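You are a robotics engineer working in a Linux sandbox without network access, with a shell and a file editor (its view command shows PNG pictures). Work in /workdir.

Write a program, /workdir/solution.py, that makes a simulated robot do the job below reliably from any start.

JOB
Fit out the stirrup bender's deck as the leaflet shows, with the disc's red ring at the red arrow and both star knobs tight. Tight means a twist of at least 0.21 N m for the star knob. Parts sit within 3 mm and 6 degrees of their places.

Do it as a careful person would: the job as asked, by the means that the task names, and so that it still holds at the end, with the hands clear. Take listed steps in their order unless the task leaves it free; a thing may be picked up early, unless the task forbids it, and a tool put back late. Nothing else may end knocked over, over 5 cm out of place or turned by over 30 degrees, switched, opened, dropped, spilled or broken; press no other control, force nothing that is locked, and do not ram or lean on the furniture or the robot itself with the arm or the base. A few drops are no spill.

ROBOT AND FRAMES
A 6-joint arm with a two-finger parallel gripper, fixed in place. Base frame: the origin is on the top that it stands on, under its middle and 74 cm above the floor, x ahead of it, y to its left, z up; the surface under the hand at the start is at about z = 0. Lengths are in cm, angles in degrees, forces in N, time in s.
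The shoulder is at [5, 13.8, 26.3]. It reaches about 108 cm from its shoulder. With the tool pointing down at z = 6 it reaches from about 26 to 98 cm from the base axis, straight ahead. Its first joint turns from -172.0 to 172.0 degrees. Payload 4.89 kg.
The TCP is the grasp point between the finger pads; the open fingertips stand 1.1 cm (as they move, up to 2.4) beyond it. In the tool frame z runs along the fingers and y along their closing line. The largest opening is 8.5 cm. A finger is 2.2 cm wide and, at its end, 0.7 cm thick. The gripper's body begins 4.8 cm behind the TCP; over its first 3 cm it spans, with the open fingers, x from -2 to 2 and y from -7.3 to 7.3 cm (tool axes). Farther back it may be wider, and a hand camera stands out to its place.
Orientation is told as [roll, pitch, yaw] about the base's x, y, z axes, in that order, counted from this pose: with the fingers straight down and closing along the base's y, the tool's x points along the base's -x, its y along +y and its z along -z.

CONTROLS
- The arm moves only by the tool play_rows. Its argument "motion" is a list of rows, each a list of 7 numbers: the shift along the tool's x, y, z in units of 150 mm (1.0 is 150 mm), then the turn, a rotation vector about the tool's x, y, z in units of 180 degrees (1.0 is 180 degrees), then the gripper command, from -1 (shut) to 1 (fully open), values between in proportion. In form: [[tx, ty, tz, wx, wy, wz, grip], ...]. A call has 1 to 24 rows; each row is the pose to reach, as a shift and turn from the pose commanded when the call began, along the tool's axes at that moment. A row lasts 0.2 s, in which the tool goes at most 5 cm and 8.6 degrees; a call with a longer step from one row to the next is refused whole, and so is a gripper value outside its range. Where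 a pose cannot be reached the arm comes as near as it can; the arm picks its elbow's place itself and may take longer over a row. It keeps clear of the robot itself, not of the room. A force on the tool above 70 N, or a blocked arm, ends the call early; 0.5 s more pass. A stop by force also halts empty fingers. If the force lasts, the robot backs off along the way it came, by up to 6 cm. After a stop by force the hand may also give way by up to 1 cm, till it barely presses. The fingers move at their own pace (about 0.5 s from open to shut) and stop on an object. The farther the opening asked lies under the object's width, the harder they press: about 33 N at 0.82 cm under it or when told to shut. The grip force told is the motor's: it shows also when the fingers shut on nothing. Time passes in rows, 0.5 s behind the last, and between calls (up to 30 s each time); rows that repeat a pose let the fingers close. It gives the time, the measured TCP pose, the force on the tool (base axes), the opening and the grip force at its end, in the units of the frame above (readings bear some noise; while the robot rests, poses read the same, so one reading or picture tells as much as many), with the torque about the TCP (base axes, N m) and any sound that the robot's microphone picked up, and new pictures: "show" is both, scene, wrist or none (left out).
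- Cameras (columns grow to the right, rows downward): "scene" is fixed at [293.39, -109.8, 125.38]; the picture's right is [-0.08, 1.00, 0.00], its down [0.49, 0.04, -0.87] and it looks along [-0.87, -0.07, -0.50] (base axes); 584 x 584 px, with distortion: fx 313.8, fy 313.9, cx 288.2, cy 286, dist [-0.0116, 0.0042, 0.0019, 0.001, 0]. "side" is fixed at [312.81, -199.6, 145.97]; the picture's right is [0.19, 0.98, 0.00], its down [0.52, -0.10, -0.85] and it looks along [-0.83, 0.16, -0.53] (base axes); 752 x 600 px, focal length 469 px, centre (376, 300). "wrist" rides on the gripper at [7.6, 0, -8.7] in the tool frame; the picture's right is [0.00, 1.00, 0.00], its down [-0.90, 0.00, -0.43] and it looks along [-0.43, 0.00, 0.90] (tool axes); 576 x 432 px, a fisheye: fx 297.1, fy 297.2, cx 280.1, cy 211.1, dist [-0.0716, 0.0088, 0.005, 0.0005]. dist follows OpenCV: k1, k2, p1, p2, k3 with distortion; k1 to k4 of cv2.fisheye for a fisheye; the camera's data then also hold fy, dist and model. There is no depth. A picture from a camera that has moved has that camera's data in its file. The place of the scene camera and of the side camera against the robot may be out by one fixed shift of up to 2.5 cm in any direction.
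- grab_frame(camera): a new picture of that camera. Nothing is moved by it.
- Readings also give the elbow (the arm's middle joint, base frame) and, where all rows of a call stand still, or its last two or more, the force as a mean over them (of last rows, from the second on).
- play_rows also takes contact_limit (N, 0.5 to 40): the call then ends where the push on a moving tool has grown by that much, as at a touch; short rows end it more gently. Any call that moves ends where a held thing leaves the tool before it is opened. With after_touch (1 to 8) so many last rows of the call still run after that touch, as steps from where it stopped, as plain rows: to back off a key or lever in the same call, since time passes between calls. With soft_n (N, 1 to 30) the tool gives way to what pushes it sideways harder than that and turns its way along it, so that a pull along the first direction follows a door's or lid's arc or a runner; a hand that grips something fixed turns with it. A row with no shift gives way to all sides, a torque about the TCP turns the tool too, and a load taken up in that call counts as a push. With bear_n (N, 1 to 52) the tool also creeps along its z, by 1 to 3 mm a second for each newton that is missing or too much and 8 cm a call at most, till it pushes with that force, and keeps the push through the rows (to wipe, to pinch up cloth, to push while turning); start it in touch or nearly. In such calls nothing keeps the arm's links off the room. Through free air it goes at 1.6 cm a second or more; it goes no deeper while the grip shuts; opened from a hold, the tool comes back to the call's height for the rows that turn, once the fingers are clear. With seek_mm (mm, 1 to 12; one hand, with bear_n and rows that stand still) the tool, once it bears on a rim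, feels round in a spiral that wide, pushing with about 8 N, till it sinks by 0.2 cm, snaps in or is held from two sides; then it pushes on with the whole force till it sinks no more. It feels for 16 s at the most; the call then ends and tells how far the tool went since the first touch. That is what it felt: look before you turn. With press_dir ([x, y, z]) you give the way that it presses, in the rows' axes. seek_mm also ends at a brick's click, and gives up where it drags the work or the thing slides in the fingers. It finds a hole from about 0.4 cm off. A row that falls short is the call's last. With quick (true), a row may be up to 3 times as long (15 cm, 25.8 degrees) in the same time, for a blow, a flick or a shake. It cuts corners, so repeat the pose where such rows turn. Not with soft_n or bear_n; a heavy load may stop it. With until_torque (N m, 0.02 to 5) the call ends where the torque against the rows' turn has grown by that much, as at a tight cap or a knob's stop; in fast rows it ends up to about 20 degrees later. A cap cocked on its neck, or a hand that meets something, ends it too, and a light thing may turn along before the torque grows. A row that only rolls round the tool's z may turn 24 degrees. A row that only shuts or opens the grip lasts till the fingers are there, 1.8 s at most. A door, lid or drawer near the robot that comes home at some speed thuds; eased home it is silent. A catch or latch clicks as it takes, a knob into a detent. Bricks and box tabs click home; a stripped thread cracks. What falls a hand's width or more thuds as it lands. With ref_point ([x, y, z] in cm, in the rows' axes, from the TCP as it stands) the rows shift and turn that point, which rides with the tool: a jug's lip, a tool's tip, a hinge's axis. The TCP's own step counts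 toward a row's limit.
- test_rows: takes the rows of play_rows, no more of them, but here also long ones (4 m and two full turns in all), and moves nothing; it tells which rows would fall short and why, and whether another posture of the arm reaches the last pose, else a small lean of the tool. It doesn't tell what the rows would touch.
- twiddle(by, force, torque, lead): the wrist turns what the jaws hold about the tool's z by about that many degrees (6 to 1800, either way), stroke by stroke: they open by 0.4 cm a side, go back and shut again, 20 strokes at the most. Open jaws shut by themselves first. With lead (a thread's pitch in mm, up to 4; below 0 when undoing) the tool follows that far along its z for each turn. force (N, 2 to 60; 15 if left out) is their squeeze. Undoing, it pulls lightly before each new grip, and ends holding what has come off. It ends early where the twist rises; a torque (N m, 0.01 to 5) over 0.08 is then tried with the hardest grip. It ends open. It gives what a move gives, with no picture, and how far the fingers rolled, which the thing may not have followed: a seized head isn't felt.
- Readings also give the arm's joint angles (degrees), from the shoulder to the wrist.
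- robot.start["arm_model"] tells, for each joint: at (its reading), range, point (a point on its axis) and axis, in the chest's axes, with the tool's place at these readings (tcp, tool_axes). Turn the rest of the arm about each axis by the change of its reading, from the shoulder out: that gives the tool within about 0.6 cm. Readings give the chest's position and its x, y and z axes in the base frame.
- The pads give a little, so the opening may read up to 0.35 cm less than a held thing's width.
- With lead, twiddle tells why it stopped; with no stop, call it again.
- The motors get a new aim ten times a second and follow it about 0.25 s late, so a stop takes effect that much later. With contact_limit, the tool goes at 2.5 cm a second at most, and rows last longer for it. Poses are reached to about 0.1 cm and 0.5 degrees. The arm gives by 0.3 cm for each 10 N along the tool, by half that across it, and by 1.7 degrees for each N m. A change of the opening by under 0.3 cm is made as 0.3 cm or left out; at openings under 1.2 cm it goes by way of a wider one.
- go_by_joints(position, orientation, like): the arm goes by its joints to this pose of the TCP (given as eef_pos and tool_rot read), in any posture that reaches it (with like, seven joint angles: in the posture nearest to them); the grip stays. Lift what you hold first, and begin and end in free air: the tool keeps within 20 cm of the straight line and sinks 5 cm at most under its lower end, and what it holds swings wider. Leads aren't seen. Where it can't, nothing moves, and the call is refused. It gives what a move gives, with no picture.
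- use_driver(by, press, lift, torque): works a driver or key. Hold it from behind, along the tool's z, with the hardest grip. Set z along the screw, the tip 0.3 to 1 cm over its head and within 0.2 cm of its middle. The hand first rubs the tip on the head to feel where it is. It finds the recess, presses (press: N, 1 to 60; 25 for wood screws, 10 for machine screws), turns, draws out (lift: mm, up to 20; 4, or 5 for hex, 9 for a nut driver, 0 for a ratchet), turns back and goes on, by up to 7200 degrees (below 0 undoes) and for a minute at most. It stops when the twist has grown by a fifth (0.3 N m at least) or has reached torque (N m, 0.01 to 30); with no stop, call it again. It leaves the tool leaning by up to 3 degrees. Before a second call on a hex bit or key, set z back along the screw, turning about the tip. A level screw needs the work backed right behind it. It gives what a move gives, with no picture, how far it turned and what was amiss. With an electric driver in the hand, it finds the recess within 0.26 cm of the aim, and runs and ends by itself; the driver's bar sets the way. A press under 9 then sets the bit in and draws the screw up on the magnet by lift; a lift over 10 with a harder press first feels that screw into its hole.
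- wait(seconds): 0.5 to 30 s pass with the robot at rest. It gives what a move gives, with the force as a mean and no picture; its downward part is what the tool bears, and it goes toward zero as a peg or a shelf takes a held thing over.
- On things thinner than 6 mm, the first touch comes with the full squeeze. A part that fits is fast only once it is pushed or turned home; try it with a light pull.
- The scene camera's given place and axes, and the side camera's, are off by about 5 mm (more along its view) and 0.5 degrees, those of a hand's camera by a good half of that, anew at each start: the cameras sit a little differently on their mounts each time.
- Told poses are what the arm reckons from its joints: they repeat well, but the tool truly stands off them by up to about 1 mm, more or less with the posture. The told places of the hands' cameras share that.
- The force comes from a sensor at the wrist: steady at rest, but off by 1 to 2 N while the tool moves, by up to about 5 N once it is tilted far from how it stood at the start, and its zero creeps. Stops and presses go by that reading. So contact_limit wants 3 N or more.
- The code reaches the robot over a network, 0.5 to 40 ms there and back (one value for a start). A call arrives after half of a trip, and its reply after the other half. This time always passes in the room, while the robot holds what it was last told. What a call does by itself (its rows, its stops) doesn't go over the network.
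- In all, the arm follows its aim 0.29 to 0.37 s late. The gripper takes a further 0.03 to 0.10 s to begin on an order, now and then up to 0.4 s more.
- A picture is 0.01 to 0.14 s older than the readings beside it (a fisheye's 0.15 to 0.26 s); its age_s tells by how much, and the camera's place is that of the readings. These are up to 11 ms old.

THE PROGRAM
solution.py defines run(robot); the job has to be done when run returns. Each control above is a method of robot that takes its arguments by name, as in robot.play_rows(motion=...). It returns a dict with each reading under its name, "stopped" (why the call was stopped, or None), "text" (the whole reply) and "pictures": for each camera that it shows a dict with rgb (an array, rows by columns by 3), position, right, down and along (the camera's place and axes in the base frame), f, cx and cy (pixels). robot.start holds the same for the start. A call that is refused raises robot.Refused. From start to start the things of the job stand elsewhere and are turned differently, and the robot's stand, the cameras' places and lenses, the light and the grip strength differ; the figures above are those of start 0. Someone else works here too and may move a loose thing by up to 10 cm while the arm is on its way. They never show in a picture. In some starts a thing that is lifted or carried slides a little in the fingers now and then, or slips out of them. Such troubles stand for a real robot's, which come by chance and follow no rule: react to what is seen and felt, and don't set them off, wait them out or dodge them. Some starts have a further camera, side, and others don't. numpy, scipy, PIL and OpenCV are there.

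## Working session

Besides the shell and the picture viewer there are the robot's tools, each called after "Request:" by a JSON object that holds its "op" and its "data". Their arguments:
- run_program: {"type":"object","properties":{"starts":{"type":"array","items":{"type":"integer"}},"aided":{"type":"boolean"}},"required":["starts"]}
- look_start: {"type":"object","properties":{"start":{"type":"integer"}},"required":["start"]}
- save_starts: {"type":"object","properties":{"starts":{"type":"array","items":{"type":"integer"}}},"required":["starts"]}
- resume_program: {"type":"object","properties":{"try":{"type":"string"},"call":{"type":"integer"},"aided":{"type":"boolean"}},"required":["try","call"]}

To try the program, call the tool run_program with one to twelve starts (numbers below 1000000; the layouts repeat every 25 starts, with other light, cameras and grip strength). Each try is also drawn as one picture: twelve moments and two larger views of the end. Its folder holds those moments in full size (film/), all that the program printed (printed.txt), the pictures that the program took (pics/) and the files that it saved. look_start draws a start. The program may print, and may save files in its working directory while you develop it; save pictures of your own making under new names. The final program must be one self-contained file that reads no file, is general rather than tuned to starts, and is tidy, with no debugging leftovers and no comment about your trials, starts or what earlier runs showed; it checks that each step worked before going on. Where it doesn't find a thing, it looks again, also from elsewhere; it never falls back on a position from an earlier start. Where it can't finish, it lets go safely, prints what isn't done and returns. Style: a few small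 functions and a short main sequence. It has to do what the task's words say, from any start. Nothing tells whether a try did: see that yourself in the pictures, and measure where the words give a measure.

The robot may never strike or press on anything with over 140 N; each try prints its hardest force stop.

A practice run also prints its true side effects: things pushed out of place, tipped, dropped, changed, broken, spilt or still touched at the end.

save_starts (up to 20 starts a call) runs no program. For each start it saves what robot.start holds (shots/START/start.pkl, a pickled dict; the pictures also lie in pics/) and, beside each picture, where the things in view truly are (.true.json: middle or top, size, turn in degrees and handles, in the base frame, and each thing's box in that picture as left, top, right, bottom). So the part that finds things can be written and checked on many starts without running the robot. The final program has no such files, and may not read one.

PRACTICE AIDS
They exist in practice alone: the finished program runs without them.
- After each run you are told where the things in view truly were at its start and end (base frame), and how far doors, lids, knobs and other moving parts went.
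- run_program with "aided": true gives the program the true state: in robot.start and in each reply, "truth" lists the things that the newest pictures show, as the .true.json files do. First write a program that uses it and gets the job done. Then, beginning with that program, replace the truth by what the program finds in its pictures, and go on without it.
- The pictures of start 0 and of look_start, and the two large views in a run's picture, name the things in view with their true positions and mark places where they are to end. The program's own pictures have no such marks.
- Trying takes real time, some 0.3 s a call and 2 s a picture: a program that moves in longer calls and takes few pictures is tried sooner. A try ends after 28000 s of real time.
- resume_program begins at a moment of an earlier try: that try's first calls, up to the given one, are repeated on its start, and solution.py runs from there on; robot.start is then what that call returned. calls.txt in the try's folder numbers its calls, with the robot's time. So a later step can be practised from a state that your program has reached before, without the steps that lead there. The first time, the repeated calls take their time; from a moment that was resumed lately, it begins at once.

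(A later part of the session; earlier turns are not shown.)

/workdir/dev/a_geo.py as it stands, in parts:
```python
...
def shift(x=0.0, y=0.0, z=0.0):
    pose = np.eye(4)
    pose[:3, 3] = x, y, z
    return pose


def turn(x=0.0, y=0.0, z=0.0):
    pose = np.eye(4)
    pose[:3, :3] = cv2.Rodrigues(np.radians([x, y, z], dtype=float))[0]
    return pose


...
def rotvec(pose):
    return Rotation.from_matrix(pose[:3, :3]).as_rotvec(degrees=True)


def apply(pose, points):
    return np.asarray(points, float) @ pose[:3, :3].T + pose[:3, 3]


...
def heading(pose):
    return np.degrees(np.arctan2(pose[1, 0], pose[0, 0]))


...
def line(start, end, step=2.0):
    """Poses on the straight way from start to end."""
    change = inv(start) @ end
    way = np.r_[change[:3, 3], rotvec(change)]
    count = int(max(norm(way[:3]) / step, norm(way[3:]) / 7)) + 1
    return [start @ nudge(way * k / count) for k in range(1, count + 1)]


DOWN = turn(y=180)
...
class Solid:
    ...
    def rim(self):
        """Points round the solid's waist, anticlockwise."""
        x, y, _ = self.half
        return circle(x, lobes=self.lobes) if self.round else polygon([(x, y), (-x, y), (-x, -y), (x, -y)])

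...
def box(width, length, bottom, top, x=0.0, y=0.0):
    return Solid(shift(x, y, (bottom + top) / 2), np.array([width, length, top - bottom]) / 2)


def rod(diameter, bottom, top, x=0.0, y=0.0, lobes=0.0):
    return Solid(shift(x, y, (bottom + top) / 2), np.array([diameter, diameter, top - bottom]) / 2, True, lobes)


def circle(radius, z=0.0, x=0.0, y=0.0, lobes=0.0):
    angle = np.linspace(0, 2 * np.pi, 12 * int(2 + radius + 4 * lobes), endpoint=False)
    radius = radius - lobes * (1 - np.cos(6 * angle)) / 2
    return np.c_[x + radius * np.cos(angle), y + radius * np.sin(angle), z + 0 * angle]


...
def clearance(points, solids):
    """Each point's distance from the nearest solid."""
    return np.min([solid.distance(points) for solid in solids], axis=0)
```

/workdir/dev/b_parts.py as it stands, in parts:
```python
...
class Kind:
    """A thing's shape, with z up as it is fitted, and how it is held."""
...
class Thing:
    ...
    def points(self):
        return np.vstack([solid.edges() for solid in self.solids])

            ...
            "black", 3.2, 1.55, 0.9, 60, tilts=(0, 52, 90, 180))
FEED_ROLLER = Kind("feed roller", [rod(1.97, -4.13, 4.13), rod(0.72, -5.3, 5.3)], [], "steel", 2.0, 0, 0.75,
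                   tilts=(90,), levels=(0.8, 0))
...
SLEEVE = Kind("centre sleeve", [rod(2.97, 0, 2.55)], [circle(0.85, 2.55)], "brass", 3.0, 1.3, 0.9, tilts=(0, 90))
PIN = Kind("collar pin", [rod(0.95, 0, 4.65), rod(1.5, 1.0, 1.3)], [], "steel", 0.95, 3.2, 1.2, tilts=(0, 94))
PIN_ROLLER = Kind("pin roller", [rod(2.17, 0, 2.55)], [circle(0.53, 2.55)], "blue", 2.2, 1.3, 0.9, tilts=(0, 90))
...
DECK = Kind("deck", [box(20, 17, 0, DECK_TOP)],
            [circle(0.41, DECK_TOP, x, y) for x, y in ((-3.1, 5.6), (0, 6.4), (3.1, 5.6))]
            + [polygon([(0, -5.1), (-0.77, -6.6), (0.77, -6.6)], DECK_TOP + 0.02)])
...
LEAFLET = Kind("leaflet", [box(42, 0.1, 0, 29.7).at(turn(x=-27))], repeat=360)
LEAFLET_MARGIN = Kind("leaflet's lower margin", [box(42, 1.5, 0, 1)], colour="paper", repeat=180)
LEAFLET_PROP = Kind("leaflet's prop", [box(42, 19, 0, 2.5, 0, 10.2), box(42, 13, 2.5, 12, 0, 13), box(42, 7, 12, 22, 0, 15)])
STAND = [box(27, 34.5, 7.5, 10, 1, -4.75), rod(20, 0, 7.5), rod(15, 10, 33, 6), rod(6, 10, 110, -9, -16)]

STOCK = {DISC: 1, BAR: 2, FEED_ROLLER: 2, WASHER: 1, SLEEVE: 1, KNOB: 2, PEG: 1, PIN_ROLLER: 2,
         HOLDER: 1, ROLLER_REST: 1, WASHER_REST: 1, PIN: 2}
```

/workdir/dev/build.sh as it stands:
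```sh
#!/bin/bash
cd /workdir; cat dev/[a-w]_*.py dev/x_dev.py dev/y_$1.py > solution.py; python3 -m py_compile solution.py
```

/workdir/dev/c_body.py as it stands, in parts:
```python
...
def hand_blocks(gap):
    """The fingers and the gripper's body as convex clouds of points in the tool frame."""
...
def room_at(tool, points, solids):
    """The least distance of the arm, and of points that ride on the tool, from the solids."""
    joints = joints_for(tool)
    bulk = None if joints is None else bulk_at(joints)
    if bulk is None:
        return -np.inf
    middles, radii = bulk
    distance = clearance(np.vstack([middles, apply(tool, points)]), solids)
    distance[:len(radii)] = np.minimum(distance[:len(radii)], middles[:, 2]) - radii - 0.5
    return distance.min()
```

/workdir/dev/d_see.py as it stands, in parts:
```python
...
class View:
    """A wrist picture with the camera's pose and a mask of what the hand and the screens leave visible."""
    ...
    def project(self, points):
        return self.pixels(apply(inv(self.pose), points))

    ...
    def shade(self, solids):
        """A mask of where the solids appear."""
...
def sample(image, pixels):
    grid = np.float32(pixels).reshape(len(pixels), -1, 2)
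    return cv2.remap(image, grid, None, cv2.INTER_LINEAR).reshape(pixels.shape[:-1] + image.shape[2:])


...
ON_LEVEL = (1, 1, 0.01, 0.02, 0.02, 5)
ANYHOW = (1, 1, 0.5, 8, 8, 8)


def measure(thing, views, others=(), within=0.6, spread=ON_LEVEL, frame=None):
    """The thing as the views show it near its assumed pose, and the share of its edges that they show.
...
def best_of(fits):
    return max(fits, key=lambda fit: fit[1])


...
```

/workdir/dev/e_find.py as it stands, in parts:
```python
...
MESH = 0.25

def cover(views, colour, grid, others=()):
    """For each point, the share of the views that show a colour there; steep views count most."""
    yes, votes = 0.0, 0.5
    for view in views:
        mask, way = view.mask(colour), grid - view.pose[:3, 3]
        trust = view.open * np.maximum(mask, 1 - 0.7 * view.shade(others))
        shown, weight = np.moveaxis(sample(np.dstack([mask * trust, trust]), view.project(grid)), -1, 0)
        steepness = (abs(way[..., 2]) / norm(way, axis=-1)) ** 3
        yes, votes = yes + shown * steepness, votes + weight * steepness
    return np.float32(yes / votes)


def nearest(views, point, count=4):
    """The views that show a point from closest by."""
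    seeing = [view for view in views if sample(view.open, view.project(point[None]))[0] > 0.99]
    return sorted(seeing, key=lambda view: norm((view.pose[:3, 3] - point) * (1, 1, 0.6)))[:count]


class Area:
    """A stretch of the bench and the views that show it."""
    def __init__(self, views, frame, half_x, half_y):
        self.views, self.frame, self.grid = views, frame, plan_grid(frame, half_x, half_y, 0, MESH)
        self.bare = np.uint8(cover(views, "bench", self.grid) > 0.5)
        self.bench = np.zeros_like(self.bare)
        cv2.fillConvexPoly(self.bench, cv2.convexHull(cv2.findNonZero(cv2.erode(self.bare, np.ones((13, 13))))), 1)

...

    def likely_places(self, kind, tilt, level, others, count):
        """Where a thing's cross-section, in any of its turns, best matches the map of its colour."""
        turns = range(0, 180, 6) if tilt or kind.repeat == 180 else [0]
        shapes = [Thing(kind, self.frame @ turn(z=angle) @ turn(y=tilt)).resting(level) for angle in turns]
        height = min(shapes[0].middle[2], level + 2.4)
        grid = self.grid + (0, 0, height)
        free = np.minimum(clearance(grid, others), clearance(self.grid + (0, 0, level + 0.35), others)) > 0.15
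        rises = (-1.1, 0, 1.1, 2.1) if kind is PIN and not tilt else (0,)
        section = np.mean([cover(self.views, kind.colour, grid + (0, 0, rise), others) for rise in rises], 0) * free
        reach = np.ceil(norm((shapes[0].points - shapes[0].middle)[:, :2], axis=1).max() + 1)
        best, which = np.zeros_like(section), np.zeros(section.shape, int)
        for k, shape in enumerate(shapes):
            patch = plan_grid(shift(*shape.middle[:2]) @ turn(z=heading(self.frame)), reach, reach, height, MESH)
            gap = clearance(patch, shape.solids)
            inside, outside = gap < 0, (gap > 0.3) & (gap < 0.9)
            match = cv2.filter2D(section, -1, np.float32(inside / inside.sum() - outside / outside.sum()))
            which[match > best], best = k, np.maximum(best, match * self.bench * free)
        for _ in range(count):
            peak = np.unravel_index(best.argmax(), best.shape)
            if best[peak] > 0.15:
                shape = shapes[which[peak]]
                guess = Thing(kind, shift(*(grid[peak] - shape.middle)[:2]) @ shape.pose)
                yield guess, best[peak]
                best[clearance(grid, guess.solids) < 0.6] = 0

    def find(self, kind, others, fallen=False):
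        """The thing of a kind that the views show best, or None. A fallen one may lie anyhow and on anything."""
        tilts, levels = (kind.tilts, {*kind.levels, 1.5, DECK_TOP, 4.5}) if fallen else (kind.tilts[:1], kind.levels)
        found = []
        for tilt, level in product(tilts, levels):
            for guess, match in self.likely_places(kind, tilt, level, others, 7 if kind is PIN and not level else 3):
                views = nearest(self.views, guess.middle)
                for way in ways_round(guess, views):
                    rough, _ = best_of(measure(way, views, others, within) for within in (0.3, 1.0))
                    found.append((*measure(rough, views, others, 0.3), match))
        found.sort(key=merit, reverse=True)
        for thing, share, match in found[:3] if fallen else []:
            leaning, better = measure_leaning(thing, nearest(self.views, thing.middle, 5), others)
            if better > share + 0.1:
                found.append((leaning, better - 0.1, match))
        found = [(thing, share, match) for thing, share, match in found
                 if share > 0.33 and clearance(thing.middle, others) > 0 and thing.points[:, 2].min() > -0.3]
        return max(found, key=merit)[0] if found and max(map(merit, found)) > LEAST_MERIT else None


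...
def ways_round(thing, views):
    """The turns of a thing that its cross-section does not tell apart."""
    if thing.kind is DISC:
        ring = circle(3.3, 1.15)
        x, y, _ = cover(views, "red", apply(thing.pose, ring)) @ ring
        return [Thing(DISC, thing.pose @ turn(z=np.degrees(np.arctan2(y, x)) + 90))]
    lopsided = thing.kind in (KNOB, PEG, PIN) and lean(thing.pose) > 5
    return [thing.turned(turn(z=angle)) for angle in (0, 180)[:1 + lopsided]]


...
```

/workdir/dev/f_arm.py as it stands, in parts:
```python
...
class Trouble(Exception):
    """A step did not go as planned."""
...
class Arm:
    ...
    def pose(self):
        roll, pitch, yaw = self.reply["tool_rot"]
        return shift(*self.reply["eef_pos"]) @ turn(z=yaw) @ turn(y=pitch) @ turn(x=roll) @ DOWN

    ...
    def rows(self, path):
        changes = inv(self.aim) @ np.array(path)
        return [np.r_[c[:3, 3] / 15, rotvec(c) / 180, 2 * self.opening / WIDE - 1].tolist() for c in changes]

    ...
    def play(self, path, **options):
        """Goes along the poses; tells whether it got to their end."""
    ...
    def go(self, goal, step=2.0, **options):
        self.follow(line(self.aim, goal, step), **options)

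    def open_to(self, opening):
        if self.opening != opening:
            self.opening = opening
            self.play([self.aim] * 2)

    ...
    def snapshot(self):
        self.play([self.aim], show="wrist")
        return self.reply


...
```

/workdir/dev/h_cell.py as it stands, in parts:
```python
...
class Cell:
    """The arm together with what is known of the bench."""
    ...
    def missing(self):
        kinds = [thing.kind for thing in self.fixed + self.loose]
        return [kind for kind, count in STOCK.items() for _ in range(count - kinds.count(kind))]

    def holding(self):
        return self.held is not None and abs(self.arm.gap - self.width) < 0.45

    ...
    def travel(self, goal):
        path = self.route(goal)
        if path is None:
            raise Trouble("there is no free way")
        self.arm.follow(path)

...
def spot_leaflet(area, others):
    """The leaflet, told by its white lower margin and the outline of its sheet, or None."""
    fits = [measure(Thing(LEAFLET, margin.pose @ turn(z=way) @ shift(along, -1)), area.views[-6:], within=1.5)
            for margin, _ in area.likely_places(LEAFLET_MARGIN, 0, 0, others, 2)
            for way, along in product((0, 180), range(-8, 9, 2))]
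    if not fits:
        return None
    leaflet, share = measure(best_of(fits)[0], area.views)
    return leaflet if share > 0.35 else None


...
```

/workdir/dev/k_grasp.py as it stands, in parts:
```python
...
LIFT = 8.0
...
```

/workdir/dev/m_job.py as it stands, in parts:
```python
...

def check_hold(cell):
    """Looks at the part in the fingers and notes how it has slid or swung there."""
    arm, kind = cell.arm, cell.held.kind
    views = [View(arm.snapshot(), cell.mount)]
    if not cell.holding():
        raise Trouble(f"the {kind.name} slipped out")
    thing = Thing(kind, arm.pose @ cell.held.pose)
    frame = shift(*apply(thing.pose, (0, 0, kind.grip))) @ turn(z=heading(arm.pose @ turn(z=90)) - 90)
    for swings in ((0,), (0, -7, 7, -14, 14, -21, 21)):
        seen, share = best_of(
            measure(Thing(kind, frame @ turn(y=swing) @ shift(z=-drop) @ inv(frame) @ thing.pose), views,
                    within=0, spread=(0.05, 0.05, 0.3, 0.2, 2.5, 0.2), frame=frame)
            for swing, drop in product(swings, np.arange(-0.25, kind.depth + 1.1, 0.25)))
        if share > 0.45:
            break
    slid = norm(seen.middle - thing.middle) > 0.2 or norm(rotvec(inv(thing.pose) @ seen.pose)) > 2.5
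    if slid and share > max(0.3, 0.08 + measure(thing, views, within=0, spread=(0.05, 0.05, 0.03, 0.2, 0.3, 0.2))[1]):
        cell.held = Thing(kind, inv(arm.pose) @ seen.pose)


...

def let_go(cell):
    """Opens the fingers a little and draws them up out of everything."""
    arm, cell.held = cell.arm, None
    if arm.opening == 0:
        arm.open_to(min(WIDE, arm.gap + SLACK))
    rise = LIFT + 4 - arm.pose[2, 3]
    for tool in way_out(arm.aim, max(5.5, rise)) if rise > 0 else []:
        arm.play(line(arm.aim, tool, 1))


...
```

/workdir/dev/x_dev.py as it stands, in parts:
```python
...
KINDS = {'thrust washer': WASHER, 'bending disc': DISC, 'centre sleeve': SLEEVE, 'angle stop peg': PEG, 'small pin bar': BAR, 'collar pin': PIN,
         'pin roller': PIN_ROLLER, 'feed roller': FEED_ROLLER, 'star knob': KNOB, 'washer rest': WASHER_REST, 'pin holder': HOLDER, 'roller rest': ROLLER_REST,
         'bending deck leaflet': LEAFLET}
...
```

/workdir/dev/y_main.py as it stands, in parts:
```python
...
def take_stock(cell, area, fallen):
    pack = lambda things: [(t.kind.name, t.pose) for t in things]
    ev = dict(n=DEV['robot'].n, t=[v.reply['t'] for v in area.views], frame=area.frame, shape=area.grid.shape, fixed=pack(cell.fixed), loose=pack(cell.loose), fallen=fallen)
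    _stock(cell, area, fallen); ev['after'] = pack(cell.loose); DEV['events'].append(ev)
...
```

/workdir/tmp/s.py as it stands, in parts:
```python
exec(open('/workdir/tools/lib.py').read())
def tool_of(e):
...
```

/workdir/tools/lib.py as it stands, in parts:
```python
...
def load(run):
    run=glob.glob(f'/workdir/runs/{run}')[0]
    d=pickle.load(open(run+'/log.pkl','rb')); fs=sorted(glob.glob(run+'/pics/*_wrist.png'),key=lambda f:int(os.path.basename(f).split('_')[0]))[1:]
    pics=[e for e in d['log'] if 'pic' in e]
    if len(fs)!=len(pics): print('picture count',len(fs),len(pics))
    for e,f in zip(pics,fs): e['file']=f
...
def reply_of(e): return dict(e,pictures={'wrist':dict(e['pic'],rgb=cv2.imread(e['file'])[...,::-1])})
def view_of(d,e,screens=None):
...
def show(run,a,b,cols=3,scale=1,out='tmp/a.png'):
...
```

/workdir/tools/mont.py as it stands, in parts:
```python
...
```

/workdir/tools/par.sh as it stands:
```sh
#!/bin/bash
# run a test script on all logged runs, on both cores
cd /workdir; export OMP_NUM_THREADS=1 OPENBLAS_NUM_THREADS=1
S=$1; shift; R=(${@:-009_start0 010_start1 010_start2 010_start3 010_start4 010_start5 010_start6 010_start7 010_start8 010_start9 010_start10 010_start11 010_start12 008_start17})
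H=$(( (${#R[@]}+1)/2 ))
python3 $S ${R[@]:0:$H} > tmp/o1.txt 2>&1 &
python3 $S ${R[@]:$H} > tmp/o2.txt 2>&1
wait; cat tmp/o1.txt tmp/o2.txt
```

```bash
cd /workdir && python3 - <<'E'
import re
def sub(f,a,b):
    s=open(f).read(); assert s.count(a)==1,(f,a,s.count(a)); open(f,'w').write(s.replace(a,b))
sub('dev/b_parts.py','''PIN = Kind("collar pin", [rod(0.95, 0, 4.65), rod(1.5, 1.0, 1.3)], [], "steel", 0.95, 3.2, 1.2, tilts=(0, 94))''',
'''PIN = Kind("collar pin", [rod(0.95, 0, 4.6), rod(1.5, 1.1, 1.3)], [circle(0.38, 4.7)], "steel", 0.95, 3.2, 1.2,
           tilts=(0, 94))''')
sub('dev/b_parts.py','[rod(1.97, -4.13, 4.13), rod(0.72, -5.3, 5.3)]','[rod(1.97, -4, 4), rod(0.72, -5.25, 5.25)]')
s=open('dev/m_job.py').read()
a=s.index('def check_hold'); b=s.index('def let_go')
s=s[:a]+'''def measure_held(thing, view, frame, swings):
    """The best fit of a part that has slid down between the fingers and swung about the frame's y axis."""
    starts = [frame @ turn(y=swing) @ shift(z=-drop) @ inv(frame) @ thing.pose
              for swing, drop in product(swings, np.arange(0, thing.kind.depth + 1.1, 0.25))]
    return best_of(measure(Thing(thing.kind, start), [view], within=0, spread=IN_HAND, frame=frame) for start in starts)


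def check_hold(cell):
    """Looks at the part in the fingers and notes how it has slid or swung there."""
    arm, kind = cell.arm, cell.held.kind
    view = View(arm.snapshot(), cell.mount)
    if not cell.holding():
        raise Trouble(f"the {kind.name} slipped out")
    thing = Thing(kind, arm.pose @ cell.held.pose)
    frame = shift(*apply(thing.pose, (0, 0, kind.grip))) @ turn(z=heading(arm.pose @ turn(z=90)) - 90)
    seen, share = measure_held(thing, view, frame, [0])
    if share < 0.4:
        swung, better = measure_held(thing, view, frame, (-21, -14, -7, 7, 14, 21))
        if better > 1.7 * share:
            seen, share = swung, better
    slid = norm(seen.middle - thing.middle) > 0.25 or norm(rotvec(inv(thing.pose) @ seen.pose)) > 3
    if slid and share > max(0.33, 0.08 + measure(thing, [view], within=0, spread=UNMOVED)[1]):
        cell.held = Thing(kind, inv(arm.pose) @ seen.pose)


def lower(cell, goal, entry):
    """Brings the held part over a goal pose and down until it bears."""
    arm = cell.arm
    height = max(entry + 3, LIFT - 1 - Thing(cell.held.kind, goal).points[:, 2].min())
    cell.travel(shift(z=height) @ goal @ inv(cell.held.pose))
    check_hold(cell)
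    place = goal @ inv(cell.held.pose)
    arm.go(shift(z=entry + 2) @ place, 0.5, contact_limit=8)
    if arm.play(line(arm.aim, shift(z=entry + 0.5) @ place, 0.4), contact_limit=5):
        arm.play(line(arm.aim, shift(z=-1) @ place, 0.12), contact_limit=5)


def height_over(cell, goal):
    return (cell.arm.pose @ cell.held.pose - goal)[2, 3]


def insert(cell, goal, entry):
    """Lowers the held part into its seat, feeling for the way in if it lands on the rim."""
    arm = cell.arm
    for seek in (2, 4):
        lower(cell, goal, entry)
        if height_over(cell, goal) > 0.3:
            arm.play([arm.aim] * 6, bear_n=10, seek_mm=seek, press_dir=(-arm.aim[2, :3]).tolist())
        if height_over(cell, goal) <= 0.3:
            return
        check_hold(cell)
        if abs(height_over(cell, goal)) <= 0.3:
            return
        arm.go(shift(z=3) @ arm.aim, 0.5, contact_limit=25)
    raise Trouble(f"the {cell.held.kind.name} does not go in")


'''+s[b:]
open('dev/m_job.py','w').write(s)
sub('dev/d_see.py','''ANYHOW = (1, 1, 0.5, 8, 8, 8)
''','''ANYHOW = (1, 1, 0.5, 8, 8, 8)
IN_HAND = (0.07, 0.05, 0.3, 0.2, 2.5, 0.2)
UNMOVED = (0.07, 0.07, 0.05, 0.3, 0.3, 0.2)
''')
E
cat >> tools/lib.py <<'E'
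BYNAME={k.name:k for k in list(globals().values()) if isinstance(k,Kind)}
def centre_of(th):
    z=Thing(th.kind,np.eye(4)).points[:,2]; return apply(th.pose,(0,0,(z.min()+z.max())/2))
def tilt_of(th): return np.degrees(np.arccos(th.pose[2,2].clip(-1,1)))
def replay(d,ev):
    """cell, area and truth of a logged take_stock event"""
    ps=[e for e in d['pics'] if e['t'] in ev['t']]
    class R: start=reply_of(ps[0])
    cell=Cell(R); cell.mount=d['mount']; cell.deck=Thing(DECK,d['deck'])
    cell.fixed=[Thing(BYNAME[n],p) for n,p in ev['fixed']]; cell.loose=[Thing(BYNAME[n],p) for n,p in ev['loose']]
    cell.screens=cell.screens+[t for t in cell.fixed if t.kind is LEAFLET][0].solids
    area=Area([cell.view_of(reply_of(e)) for e in ps],ev['frame'],ev['shape'][1]*MESH/2,ev['shape'][0]*MESH/2)
    T=[]
    for e in ps:
        for t in e.get('truth') or []:
            if t['name'] in KINDS: T=[o for o in T if o['name']!=t['name'] or norm(np.subtract(o['centre'],t['centre']))>.6]+[t]
    return cell,area,T
def sub(f,a,b):
    s=open(f).read(); assert s.count(a)==1,(f,a,s.count(a)); open(f,'w').write(s.replace(a,b))
E
cat > tools/t_events.py <<'E'
exec(open('/workdir/tools/lib.py').read())
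for r in sys.argv[1:]:
    r,*ns=r.split(':'); d=load(r); D=inv(d['deck'])
    for ev in d['events']:
        if not ev['fallen'] or (ns and str(ev['n']) not in ns): continue
        t0=time.time(); cell,area,T=replay(d,ev); before=list(cell.loose); miss=cell.missing(); take_stock(cell,area,True); o=''
        for t in cell.loose:
            if not any(t is b for b in before):
                x=min([x for x in T if KINDS[x['name']] is t.kind],key=lambda x:norm(x['centre']-centre_of(t)),default=None)
                e=norm(x['centre']-centre_of(t)) if x else 99
                o+=f" | {t.kind.name} {'ok' if e<.35 else 'BAD'} {e:.2f} t{tilt_of(t):.0f}/{x and x['tilt']}"+(f' at {apply(D,t.middle).round(1)}' if e>=.35 else '')
        for x in T:
            k=KINDS[x['name']]
            if k in miss and k.width and not any(t.kind is k and norm(x['centre']-centre_of(t))<1 for t in cell.loose+cell.fixed): o+=f" | UNFOUND {k.name} {apply(D,x['centre']).round(1)} t{x['tilt']}"
        print(r[4:],ev['n'],o,f'{time.time()-t0:.0f}s',flush=True)
E
python3 - <<'E'
exec(open('/workdir/tools/lib.py').read())
sub('dev/e_find.py','trust = view.open * np.maximum(mask, 1 - 0.7 * view.shade(others))','trust = view.open * (1 - 0.75 * view.shade(others))')
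E
tools/par.sh tools/t_events.py 011_start17:95:171:447:467 011_start8 011_start17:487:513:531:557
```

```text
start17 95  | thrust washer ok 0.04 t0/0 4s
start17 171  | pin bar ok 0.05 t0/0 9s
start17 447  | collar pin BAD 17.63 t94/39 at [-14.3   5.4   0.7] | UNFOUND collar pin [ 0.2 -2.7  6.6] t39 12s
start17 467  | collar pin BAD 12.86 t94/39 at [10.1  3.1  0.7] | UNFOUND collar pin [ 0.2 -2.7  6.6] t39 13s
start8 346  | centre sleeve ok 0.06 t0/0 5s
start17 487  | collar pin BAD 14.11 t107/39 at [13.5 -1.6  2.1] | UNFOUND collar pin [ 0.2 -2.7  6.6] t39 10s
start17 513  | collar pin BAD 15.23 t94/39 at [14.1  1.7  2.2] | UNFOUND collar pin [ 0.2 -2.7  6.6] t39 13s
start17 531  | collar pin BAD 12.47 t0/39 at [4.4 8.7 3.8] | UNFOUND collar pin [ 0.2 -2.7  6.6] t39 12s
start17 557  | collar pin BAD 15.95 t94/39 at [14.2  2.2  0.7] | UNFOUND collar pin [ 0.2 -2.7  6.6] t39 13s
```

```bash
cd /workdir && python3 - <<'E'
exec(open('/workdir/tools/lib.py').read())
f='dev/e_find.py'
s=open(f).read(); a=s.index('def cover'); b=s.index('def nearest')
open(f,'w').write(s[:a]+'''class Signs:
    """Where the views show a colour that none of the known solids accounts for."""

    def __init__(self, views, colour, others=()):
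        self.views, self.layers = views, []
        for view in views:
            mask, hidden, explained = view.mask(colour), np.zeros_like(view.open), np.zeros_like(view.open)
            for shade in (view.shade([solid]) * view.open for solid in others):
                hidden = np.maximum(hidden, shade)
                if np.vdot(shade, mask) > 0.15 * shade.sum():
                    explained = np.maximum(explained, shade)
            trust = view.open * np.where(mask, 1 - cv2.dilate(explained, np.ones((5, 5))), 1 - 0.7 * hidden)
            self.layers.append(np.dstack([mask * trust, trust]))

    def at(self, points):
        """For each point, the share of the views that show the colour there; steep views count most."""
        yes, votes = 0.0, 0.5
        for view, layers in zip(self.views, self.layers):
            shown, weight = np.moveaxis(sample(layers, view.project(points)), -1, 0)
            way = points - view.pose[:3, 3]
            steepness = (abs(way[..., 2]) / norm(way, axis=-1)) ** 3
            yes, votes = yes + shown * steepness, votes + weight * steepness
        return np.float32(yes / votes)


'''+s[b:])
sub(f,'cover(views, "bench", self.grid)','Signs(views, "bench").at(self.grid)')
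sub(f,'def likely_places(self, kind, tilt, level, others, count):','def likely_places(self, kind, signs, tilt, level, others, count):')
sub(f,'cover(self.views, kind.colour, grid + (0, 0, rise), others)','signs.at(grid + (0, 0, rise))')
sub(f,'        found = []\n        for tilt','        signs, found = Signs(self.views, kind.colour, others), []\n        for tilt')
sub(f,'self.likely_places(kind, tilt, level,','self.likely_places(kind, signs, tilt, level,')
sub(f,'cover(views, "red", apply(thing.pose, ring))','Signs(views, "red").at(apply(thing.pose, ring))')
sub('dev/h_cell.py','area.likely_places(LEAFLET_MARGIN, 0, 0, others, 2)','area.likely_places(LEAFLET_MARGIN, Signs(area.views, "paper", others), 0, 0, others, 2)')
E
tools/par.sh tools/t_events.py 011_start17:95:171:447:467 011_start8 011_start17:487:513:531:557; tools/par.sh tools/t_survey.py
```

```text
start17 95  | thrust washer ok 0.04 t0/0 4s
start17 171  | pin bar ok 0.05 t0/0 10s
start17 447  | UNFOUND collar pin [ 0.2 -2.7  6.6] t39 11s
start17 467  | collar pin BAD 25.63 t0/39 at [-5.6 21.9  2.3] | UNFOUND collar pin [ 0.2 -2.7  6.6] t39 11s
start8 346  | centre sleeve ok 0.06 t0/0 4s
start17 487  | UNFOUND collar pin [ 0.2 -2.7  6.6] t39 10s
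start17 513  | UNFOUND collar pin [ 0.2 -2.7  6.6] t39 14s
start17 531  | UNFOUND collar pin [ 0.2 -2.7  6.6] t39 12s
start17 557  | UNFOUND collar pin [ 0.2 -2.7  6.6] t39 12s
009_start0 leaflet 11 [0.2 0.2] 0.2 s0.59 t3 disc -0 missing [] 542 t50
010_start1 leaflet 11 [-0.1  0.3] -0.5 s0.64 t3 disc 0 missing [] 715 t46
010_start2 leaflet 11 [-0.   0.1] 0.1 s0.56 t3 disc 0 missing [] 611 t45
010_start3 leaflet 11 [0.1 0.3] -0.1 s0.61 t3 disc 0 missing [] 618 t50
010_start4 leaflet 11 [0.1 0.3] 0.4 s0.63 t3 disc -0 missing [] 587 t51
010_start5 leaflet 11 [0.1 0.2] 0.3 s0.59 t3 disc -1 missing [] 499 t49
010_start6 leaflet 11 [-0.   0.2] -0.2 s0.64 t3 disc -0 missing [] 687 t46
010_start7 leaflet 11 [0.1 0.1] 0.0 s0.71 t3 disc 0 missing [] 491 t49
010_start8 leaflet 11 [0.  0.1] 0.4 s0.62 t3 disc 0 missing [] 659 t46
010_start9 leaflet 11 [-0.1  0.1] -0.4 s0.64 t3 disc -0 missing [] 509 t46
010_start10 leaflet 11 [0.  0.2] 0.1 s0.63 t3 disc 0 | feed roller err 0.4 at [27. 17.  2.] missing [] 602 t47
010_start11 leaflet 12 [0.2 0.2] 0.2 s0.65 t3 disc 0 missing [] 477 t51
010_start12 leaflet 11 [-0.   0.3] 0.2 s0.56 t3 disc 0 missing [] 592 t47
008_start17 leaflet 12 [-0.2  0.2] -0.6 s0.54 t3 disc 0 missing [] 543 t46
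```

```bash
cd /workdir && cat > tmp/s.py <<'E'
exec(open('/workdir/tools/lib.py').read())
d=load('011_start17')
for e in d['log']:
    if e['n'] in (153,154): print(e['text'].split('\n')[0][:700], e['joint angles'],e['elbow'])
for e in d['pics']:
    if e['n'] in (149,159): print([ (t['centre'],t['yaw']) for t in e['truth'] if 'bar' in t['name']])
d=load('010_start5')
print([ (t['centre'],t['yaw']) for e in d['pics'][:30] for t in e['truth'] if 'bar' in t['name']][-4:])
E
python3 tmp/s.py; grep -i "bar" runs/010_start5/printed.txt | head -5| cut -c1-200; ls runs/011_start17/film shots | head -50 | tr '\n' ' '; python3 - <<'E'
import json,glob,numpy as np
for s in range(25):
    T={}
    for f in glob.glob(f'/workdir/shots/{s}/**/*.true.json',recursive=True):
        j=json.load(open(f)); j=j if isinstance(j,list) else j.get('things',j)
        for t in j: T[t['name'],tuple(t.get('centre',t.get('top',[0,0,0])))]=t
    o=[(n,c,t.get('yaw')) for (n,c),t in T.items() if max(abs(c[0]-1)-13.5,abs(c[1]+4.75)-17.25)<9 and abs(c[2])<10]
    if o: print(s,o)
E
```

```text
t: 244.4 [64.5, 10.3, 0.0, 147.0, 113.3, 101.5, -11.9] [8.59, 7.1, 68.1]
t: 245.5 [64.5, 7.7, 0.0, 146.6, 110.4, 101.5, -11.9] [7.81, 5.4, 68.41]
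[([3.8, 14.5, 0.8], -99.0), ([2.9, 41.9, 0.8], 102.0)]
[([-0.6, 19.5, 0.8], -100.0), ([2.9, 41.9, 0.8], 102.0)]
[([10.1, 35.5, 0.8], -99.0), ([5.9, 15.4, 0.8], -73.0), ([10.1, 35.5, 0.8], -99.0), ([5.9, 15.4, 0.8], -73.0)]
pin bar [10.1 35.5  0. ]
pin bar [ 5.9 15.4  0. ]
[{'name': 'small pin bar', 'centre': [41.4, 17.4, 3.8], 'size': [2.2, 14.8, 1.6], 'yaw': 0.0, 'tilt': 0, 'foot_top_z': [3.0, 4.6]}, {'name': 'small pin bar', 'centre': [5.9, 15.4, 0.8], 'size': [2.2, 
                                                                                                                                                                                                        
runs/011_start17/film: 00_0s.png 01_39s.png 02_76s.png 03_131s.png 04_185s.png 05_256s.png 06_360s.png 07_599s.png 08_900s.png 09_1060s.png 10_1259s.png 11_1418s.png  shots: 0 1 10 11 12 13 14 15 16 17 18 19 2 20 21 22 23 24 3 4 5 6 7 8 9 4 [('bending disc', (20.0, 13.6, 2.5), -48.0)]
5 [('small pin bar', (5.9, 15.4, 0.8), -73.0)]
6 [('bending disc', (22.7, 17.4, 2.5), 166.0)]
8 [('bending disc', (11.4, 20.4, 2.5), -57.0)]
9 [('small pin bar', (8.3, 19.3, 0.8), -17.0)]
12 [('bending disc', (15.0, -29.7, 2.5), -16.0)]
14 [('bending disc', (23.3, -20.5, 2.5), 16.0)]
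17 [('small pin bar', (3.8, 14.5, 0.8), -99.0)]
18 [('small pin bar', (10.9, 20.6, 0.8), -13.0)]
19 [('bending disc', (19.5, 17.4, 2.5), 79.0)]
20 [('bending disc', (8.6, 18.3, 2.5), 58.0)]
22 [('bending disc', (23.3, -19.9, 2.5), -90.0), ('small pin bar', (19.4, -8.9, 0.8), -117.0)]
24 [('small pin bar', (7.8, 18.5, 0.8), 19.0)]
```

```bash
cd /workdir && cat > tmp/s.py <<'E'
exec(open('/workdir/tools/lib.py').read())
d=load('011_start17')
for e in d['log']:
    if e['n'] in (153,): print([l for l in e['text'].split('\n') if 'reach' in l])
show('011_start17',149,149,1,1,'tmp/b.png')
a=cv2.imread('tmp/b.png'); b=cv2.imread('runs/011_start17/film/05_256s.png'); print(b.shape)
b=cv2.resize(b,None,fx=432/b.shape[0],fy=432/b.shape[0]); cv2.imwrite('tmp/a.png',np.hstack([a,b]))
E
python3 tmp/s.py; cat tools/t_plan.py
```

```text
["out of reach, approached as far as the arm can: row 9 (row 9: the arm would meet the robot's body; short by 0.4 cm and 0.0 degrees)"]
(400, 640, 3)
exec(open('/workdir/tools/lib.py').read())
def layout(s):
    if 'start' in s:
        d=load(s); return d['deck'],true_things([e for e in d['log'] if e['n']<=(d.get('survey') or 1e9)])
    T=[t for f in glob.glob(f'/workdir/shots/{s}/pics/*.true.json') for t in json.load(open(f))['things']]
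    things=true_things([dict(truth=T)]); H=[t for t in things if t.kind is HOLDER]
    if not H: return None,things
    H=H[0]
    D=shift(*H.pose[:2,3])@turn(z=round(heading(H.pose)/45)*45)@shift(-27,-3)
    return D,things
if __name__=='__main__':
  for s in sys.argv[1:]:
    D,things=layout(s); t0=time.time()
    if D is None: print(s,'no holder',len(things)); continue
    L=([t for t in things if t.kind is LEAFLET]+[Thing(LEAFLET,D@shift(2,24))])[0]
    fixed=[Thing(DECK,D),Thing(FITTINGS,D),L,Thing(LEAFLET_PROP,L.pose)]; loose=[t for t in things if t is not L]; n=len(loose)
    sol=lambda but=None:STAND+[x for t in fixed+loose if t is not but for x in t.solids]
    g=plan_grid(D,45,25,0,2).reshape(-1,3); spots=g[clearance(g,sol())>5]; o=[]
    class C: pass
    C.loose=loose
    for seat in SEATS:
        seated=Thing(seat.kind,D@seat.pose)
        for k in range(5):
            b=in_the_way(C,seated); c=[t for t in loose if t.kind is seat.kind]
            if not c: break
            th=b or c[-1]
            mv=not b and plan_move(th,alike(seated),sol(th),2 if seat.kind is KNOB else 25)
            if mv:
                if lean(mv[0].pick)>1 or mv[0].cost>1: o.append(f'{th.kind.name} l{lean(mv[0].pick):.0f} c{mv[0].cost:.0f}')
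                loose.remove(th); fixed.append(seated); break
            mv=plan_aside(th,spots,sol(th)); loose.remove(th)
            if not mv:
                rk=plan_rake(th,sol())
                if not rk: o.append(f'FAIL {th.kind.name} {th.middle}'); break
                o.append(f'rake {th.kind.name} l{lean(rk[0]):.0f} {norm(rk[0]-rk[1]):.0f}'); loose.append(Thing(th.kind,rk[1]@inv(rk[0])@th.pose)); continue
            o.append(f'aside {th.kind.name} l{lean(mv[0].pick):.0f}>{apply(inv(D),mv[1][:3,3])[:2].round()}'); loose.append(Thing(th.kind,mv[1]))
    print(s,n,f't{time.time()-t0:.0f}',' | '.join(o),flush=True)
```

View /workdir/tmp/a.png

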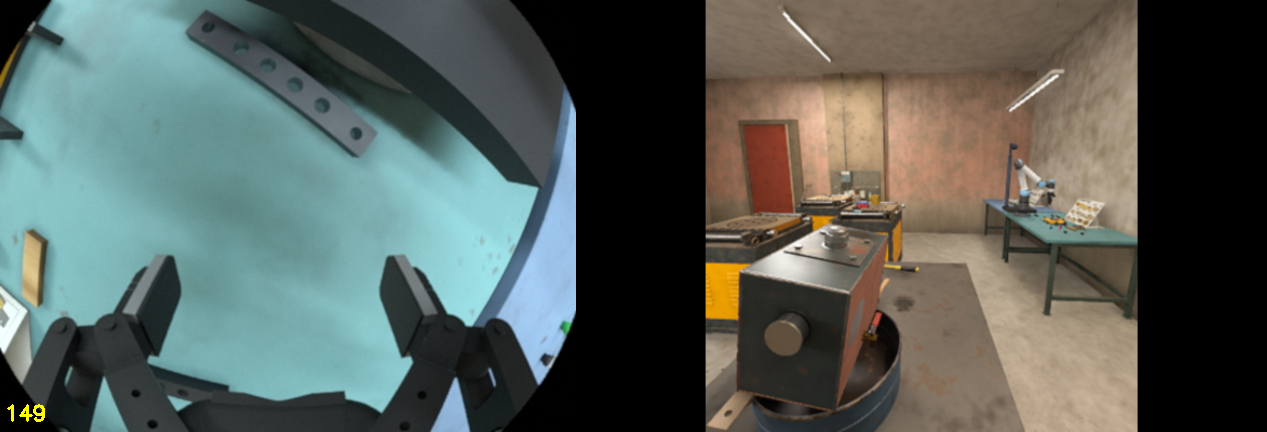

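```bash
cd /workdir && python3 - <<'E'
exec(open('/workdir/tools/lib.py').read())
sub('dev/b_parts.py','''LEAFLET_PROP = Kind("leaflet's prop", [box(42, 19, 0, 2.5, 0, 10.2), box(42, 13, 2.5, 12, 0, 13), box(42, 7, 12, 22, 0, 15)])''',
'''LEAFLET_PROP = Kind("leaflet's prop", [box(42, 1.4, 0, 0.8), box(42, 19, 0, 2.5, 0, 10.2),
                                       box(42, 13, 2.5, 12, 0, 13), box(42, 7, 12, 22, 0, 15)])''')
E
cat > dev/y_probe.py <<'E'

def run(robot):
    cell = Cell(robot); arm = cell.arm; out = []
    arm.go(shift(z=max(0.0, 34 - arm.pose[2, 3])) @ arm.pose)
    for side, (x, y, way) in dict(left=(4, 12.5, 90), front=(14.5, -9, 0)).items():
        base = shift(x, y) @ turn(z=way)
        for flip in (0, 90, 180):
            home = base @ shift(20, 0, 22) @ turn(y=25) @ turn(z=min(flip, 150)) @ DOWN
            try: cell.travel(home)
            except Trouble:
                try: cell.travel(base @ shift(20, 0, 22) @ turn(y=25) @ turn(z=-min(flip, 150)) @ DOWN)
                except Trouble: print('no', side, flip); continue
            for gap in (3.3, 8.5):
                arm.open_to(gap)
                for slant, z in product((15, 30, 45, 60, 70), (2.5, 5, 9)):
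                    path = [base @ shift(d, 0, z) @ turn(y=slant) @ turn(z=flip) @ DOWN for d in [16] + list(np.arange(8, -3.1, -0.5))]
                    r = robot.test_rows(motion=arm.rows(path))
                    out.append((side, flip, gap, slant, z, path, r['text']))
    pickle.dump(out, open('probe.pkl', 'wb'))
E
dev/build.sh probe
```

```text
(no output)
```

Request:
{"op": "run_program", "data": {"starts": [17], "aided": true}}

```text
start 17: the program ran to its end; ended at 57 s after 207 calls; force stops 0; side effects: none; picture: runs/012_start17/film.png
truly, at the start (base frame, cm): thrust washer middle [17.6, 38.1, 1.4], turned 2.0 degrees; bending disc middle [34.1, 1.2, 2.5], turned -158.0 degrees; centre sleeve middle [26.1, 39.6, 1.3], turned -99.0 degrees; small pin bar middle [3.8, 14.5, 0.8], turned -99.0 degrees; collar pin middle [74.1, 34.4, 2.4], turned -48.0 degrees; pin roller middle [66.8, 5.2, 1.3], turned 110.0 degrees; feed roller middle [60.7, 34.2, 1.8], turned 74.0 degrees; small pin bar middle [2.9, 41.9, 0.8], turned 102.0 degrees; collar pin middle [40.9, 12.5, 2.4], turned 80.0 degrees; feed roller middle [62.1, 39.0, 1.8], turned 74.0 degrees; star knob middle [86.8, 23.5, 1.1], turned 137.0 degrees; bending deck leaflet middle [39.3, 54.0, 13.3], turned 1.0 degrees; washer rest middle [17.6, 38.1, 0.6], turned 2.0 degrees
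truly, at the end (base frame, cm): thrust washer middle [17.6, 38.1, 1.4], turned 2.0 degrees; bending disc middle [34.1, 1.2, 2.5], turned -158.0 degrees; centre sleeve middle [26.1, 39.6, 1.3], turned -99.0 degrees; small pin bar middle [3.8, 14.5, 0.8], turned -99.0 degrees; small pin bar middle [2.9, 41.9, 0.8], turned 102.0 degrees; collar pin middle [40.9, 12.5, 2.4], turned 80.0 degrees
```

```bash
cd /workdir && cat > tmp/s.py <<'E'
exec(open('/workdir/tools/lib.py').read())
import re
P=pickle.load(open('runs/012_start17/probe.pkl','rb'))
print(P[0][-1][:400])
rows={}
for side,flip,gap,slant,z,path,text in P:
    m=re.search(r'row (\d+): ([^;)]*)',text); k=int(m.group(1))-1 if m else None
    d=([16]+list(np.arange(8,-3.1,-.5)))
    why={'body':'B','itself':'S'}.get(m.group(2).split()[-1],'?') if m else ''
    c=min(clearance(apply(path[k],np.vstack(hand_blocks(gap))),STAND).min(),9) if m else 0
    cam=clearance(apply(path[k],[(7.8,0,-10)]),STAND)[0] if m else 0
    rows.setdefault((side,flip,gap,z),[]).append(f'{d[k]:4.1f}{why} h{c:3.1f} c{cam:4.1f}' if m else '      free      ')
for k,v in rows.items():
    if k[0]=='left' or k[2]==3.3 and k[1]==0: print(*k,' | '.join(v))
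E
python3 tmp/s.py
```

```text
would fall short: row 2, 3, 4, 5, 6, 7, 8, 9, 10, 11, 12, 13, 14, 15, 16, 17, 18, 19, 20, 21, 22, 23, 24 (row 2: the arm would meet the robot's body; short by 1.0 cm and 0.0 degrees; no clear posture reaches the last pose from here)
left 0 3.3 2.5  8.0B h6.5 c 5.2 |  2.0B h2.5 c 5.1 | -0.5B h-0.3 c 5.2 |  0.0B h0.1 c 6.4 |  0.5B h0.6 c 7.9
left 0 3.3 5  8.0B h7.1 c 7.3 |  2.0B h1.6 c 5.4 |  0.5B h0.7 c 7.2 |  0.5B h0.6 c 8.6 |  0.5B h0.6 c 9.2
left 0 3.3 9  7.0B h5.4 c 7.2 |  2.0B h-0.0 c 5.4 |  2.5B h0.1 c 9.2 |  2.5B h-0.1 c12.4 |  2.5B h-0.1 c13.4
left 0 8.5 2.5  8.0B h6.5 c 5.2 |  2.0B h2.7 c 5.1 | -0.5B h0.4 c 5.2 |  0.0B h1.0 c 6.4 |  0.0B h1.1 c 7.5
left 0 8.5 5  8.0B h7.3 c 7.3 |  2.0B h1.9 c 5.4 |  0.0B h0.7 c 6.7 | -0.5B h0.5 c 8.0 | -0.5B h0.6 c 8.5
left 0 8.5 9  7.0B h5.6 c 7.2 |  1.5B h-0.0 c 4.9 |  1.5B h-0.1 c 8.2 |  1.5B h-0.0 c11.4 |  1.5B h0.1 c12.8
left 90 3.3 2.5  8.0B h3.4 c10.8 |  3.0B h0.4 c 8.1 |  2.0B h0.8 c 9.1 |  1.0B h0.7 c 9.7 |  1.0B h0.9 c10.5
left 90 3.3 5  8.0B h3.9 c11.6 |  3.0B h0.4 c 8.8 |  2.5B h0.5 c 9.8 |  3.0B h1.1 c11.7 |  2.5B h0.9 c11.9
left 90 3.3 9  7.0B h3.9 c12.9 |  3.5B h0.3 c11.4 |  3.5B h0.2 c12.2 |  3.0B h-0.1 c12.3 |  3.0B h0.2 c12.6
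left 90 8.5 2.5  8.0B h2.5 c10.8 |  4.5B h0.2 c 9.6 |  3.5B h0.5 c10.6 |  3.0B h0.8 c11.7 |  2.5B h0.6 c12.0
left 90 8.5 5  8.0B h2.4 c11.6 |  5.0B h0.5 c10.6 |  4.5B h0.2 c11.8 |  3.5B h0.1 c12.2 |  2.5B h-0.2 c11.9
left 90 8.5 9  7.0B h1.9 c12.9 |  4.5B h0.3 c12.2 |  1.0B h1.2 c10.1 |  0.5B h2.1 c10.0 | -0.5B h1.8 c 9.2
left 180 3.3 2.5 16.0? h9.0 c26.1 | 16.0? h9.0 c27.8 | 16.0? h9.0 c28.8 | 16.0? h9.0 c29.3 | 16.0? h9.0 c29.4
left 180 3.3 5 16.0? h9.0 c26.3 | 16.0? h9.0 c27.8 | 16.0? h9.0 c28.6 | 16.0? h9.0 c28.9 | 16.0? h9.0 c28.8
left 180 3.3 9 16.0? h9.0 c27.0 | 16.0? h9.0 c28.0 | 16.0? h9.0 c28.6 | 16.0? h9.0 c28.6 | 16.0? h9.0 c28.2
left 180 8.5 2.5 16.0? h9.0 c26.1 | 16.0? h9.0 c27.8 | 16.0? h9.0 c28.8 | 16.0? h9.0 c29.3 | 16.0? h9.0 c29.4
left 180 8.5 5 16.0? h9.0 c26.3 | 16.0? h9.0 c27.8 | 16.0? h9.0 c28.6 | 16.0? h9.0 c28.9 | 16.0? h9.0 c28.8
left 180 8.5 9 16.0? h9.0 c27.0 | 16.0? h9.0 c28.0 | 16.0? h9.0 c28.6 | 16.0? h9.0 c28.6 | 16.0? h9.0 c28.2
front 0 3.3 2.5  8.0B h6.5 c 5.2 |  5.0B h5.4 c 6.0 | -1.0B h1.1 c 5.1 |       free       |       free      
front 0 3.3 5  8.0B h7.1 c 7.1 |  5.0B h4.5 c 7.3 |  0.0B h0.5 c 6.0 | -0.5B h0.6 c 8.0 | -1.0B h0.7 c 8.1
front 0 3.3 9  8.0B h6.4 c 7.1 |  4.0B h1.9 c 6.5 |  2.5B h0.1 c 7.9 |  2.5B h-0.1 c10.6 |  2.5B h-0.1 c12.4
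```

```bash
cd /workdir && python3 - <<'E'
exec(open('/workdir/tools/lib.py').read())
f='dev/c_body.py'
sub(f,'''    distance = clearance(np.vstack([middles, apply(tool, points)]), solids)
''','''    cloud = np.vstack([middles, apply(tool, points)])
    distance = clearance(cloud, solids + STAND_BERTH)
''')
sub('dev/b_parts.py','''rod(6, 10, 110, -9, -16)]
''','''rod(6, 10, 110, -9, -16)]
STAND_BERTH = [box(29, 36.5, 6.5, 11, 1, -4.75), rod(19.5, 10, 34, 6)]  # the robot keeps this far from its stand
''')
E
cat > tmp/s.py <<'E'
exec(open('/workdir/tools/lib.py').read())
import re
P=pickle.load(open('runs/012_start17/probe.pkl','rb'))
rows={}
for side,flip,gap,slant,z,path,text in P:
    m=re.search(r'row (\d+): ([^;)]*)',text); k=int(m.group(1))-1 if m else 24
    d=([16]+list(np.arange(8,-3.6,-.5)))
    mine=next((i for i,p in enumerate(path) if room_at(p,np.vstack(hand_blocks(gap)),STAND)<0.02),24)
    if flip<180: rows.setdefault((side,flip,gap,z),[]).append(f'{d[k]:4.1f}/{d[mine]:4.1f}'+(' !' if mine>k else '  '))
for k,v in rows.items():
    if k[2]==3.3: print(*k,' | '.join(v))
E
python3 tmp/s.py; tools/par.sh tools/t_plan.py 010_start5 010_start9 011_start17 18 22 24 010_start8 011_start20 19 010_start4
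```

```text
left 0 3.3 2.5  8.0/ 8.0   |  2.0/ 4.0   | -0.5/-0.5   |  0.0/-0.5 ! |  0.5/-0.5 !
left 0 3.3 5  8.0/ 8.0   |  2.0/ 4.5   |  0.5/ 1.0   |  0.5/ 0.5   |  0.5/ 0.0 !
left 0 3.3 9  7.0/ 8.0   |  2.0/ 3.5   |  2.5/ 3.0   |  2.5/ 3.5   |  2.5/ 3.5  
left 90 3.3 2.5  8.0/ 8.0   |  3.0/ 4.0   |  2.0/ 2.0   |  1.0/16.0   |  1.0/16.0  
left 90 3.3 5  8.0/ 8.0   |  3.0/ 4.5   |  2.5/ 3.0   |  3.0/ 3.0   |  2.5/ 3.0  
left 90 3.3 9  7.0/ 8.0   |  3.5/ 4.0   |  3.5/ 4.0   |  3.0/ 4.0   |  3.0/ 4.0  
front 0 3.3 2.5  8.0/ 8.0   |  5.0/ 7.0   | -1.0/ 0.5   | -3.5/-2.0   | -3.5/-3.0  
front 0 3.3 5  8.0/ 8.0   |  5.0/ 7.5   |  0.0/ 1.0   | -0.5/ 0.5   | -1.0/ 0.0  
front 0 3.3 9  8.0/ 8.0   |  4.0/ 7.0   |  2.5/ 3.0   |  2.5/ 3.5   |  2.5/ 3.5  
front 90 3.3 2.5  8.0/ 8.0   |  5.0/ 7.0   |  2.0/ 2.0   |  0.5/16.0   | -0.5/16.0  
front 90 3.3 5  8.0/ 8.0   |  5.0/ 7.5   |  2.5/ 3.0   |  3.0/ 3.0   |  2.5/ 3.0  
front 90 3.3 9  8.0/ 8.0   |  4.0/ 7.0   |  3.5/ 4.0   |  3.5/ 4.0   |  3.0/ 4.0  
010_start5 17 t10 FAIL thrust washer [25.8  22.5   1.38] | aside bending disc l30>[  9. -23.] | FAIL pin bar [ 5.9 15.4  0.8] | aside pin roller l0>[  9. -23.] | centre sleeve l10 c0
010_start9 17 t8 bending disc l20 c0 | aside pin bar l30>[  9. -25.] | aside stop peg l0>[  9. -25.] | aside collar pin l0>[ 15. -17.]
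011_start17 17 t7 bending disc l10 c0 | FAIL pin bar [ 3.8 14.5  0.8]
18 no holder 14
22 no holder 16
24 no holder 14
010_start8 17 t7 bending disc l20 c60 | pin bar l20 c2 | aside collar pin l0>[ 27. -13.]
011_start20 17 t9 aside bending disc l30>[ 23. -21.] | aside collar pin l0>[ 23. -15.] | collar pin l10 c0
19 no holder 13
010_start4 17 t9 aside bending disc l30>[ 19. -13.] | aside pin roller l0>[ 23. -13.]
```

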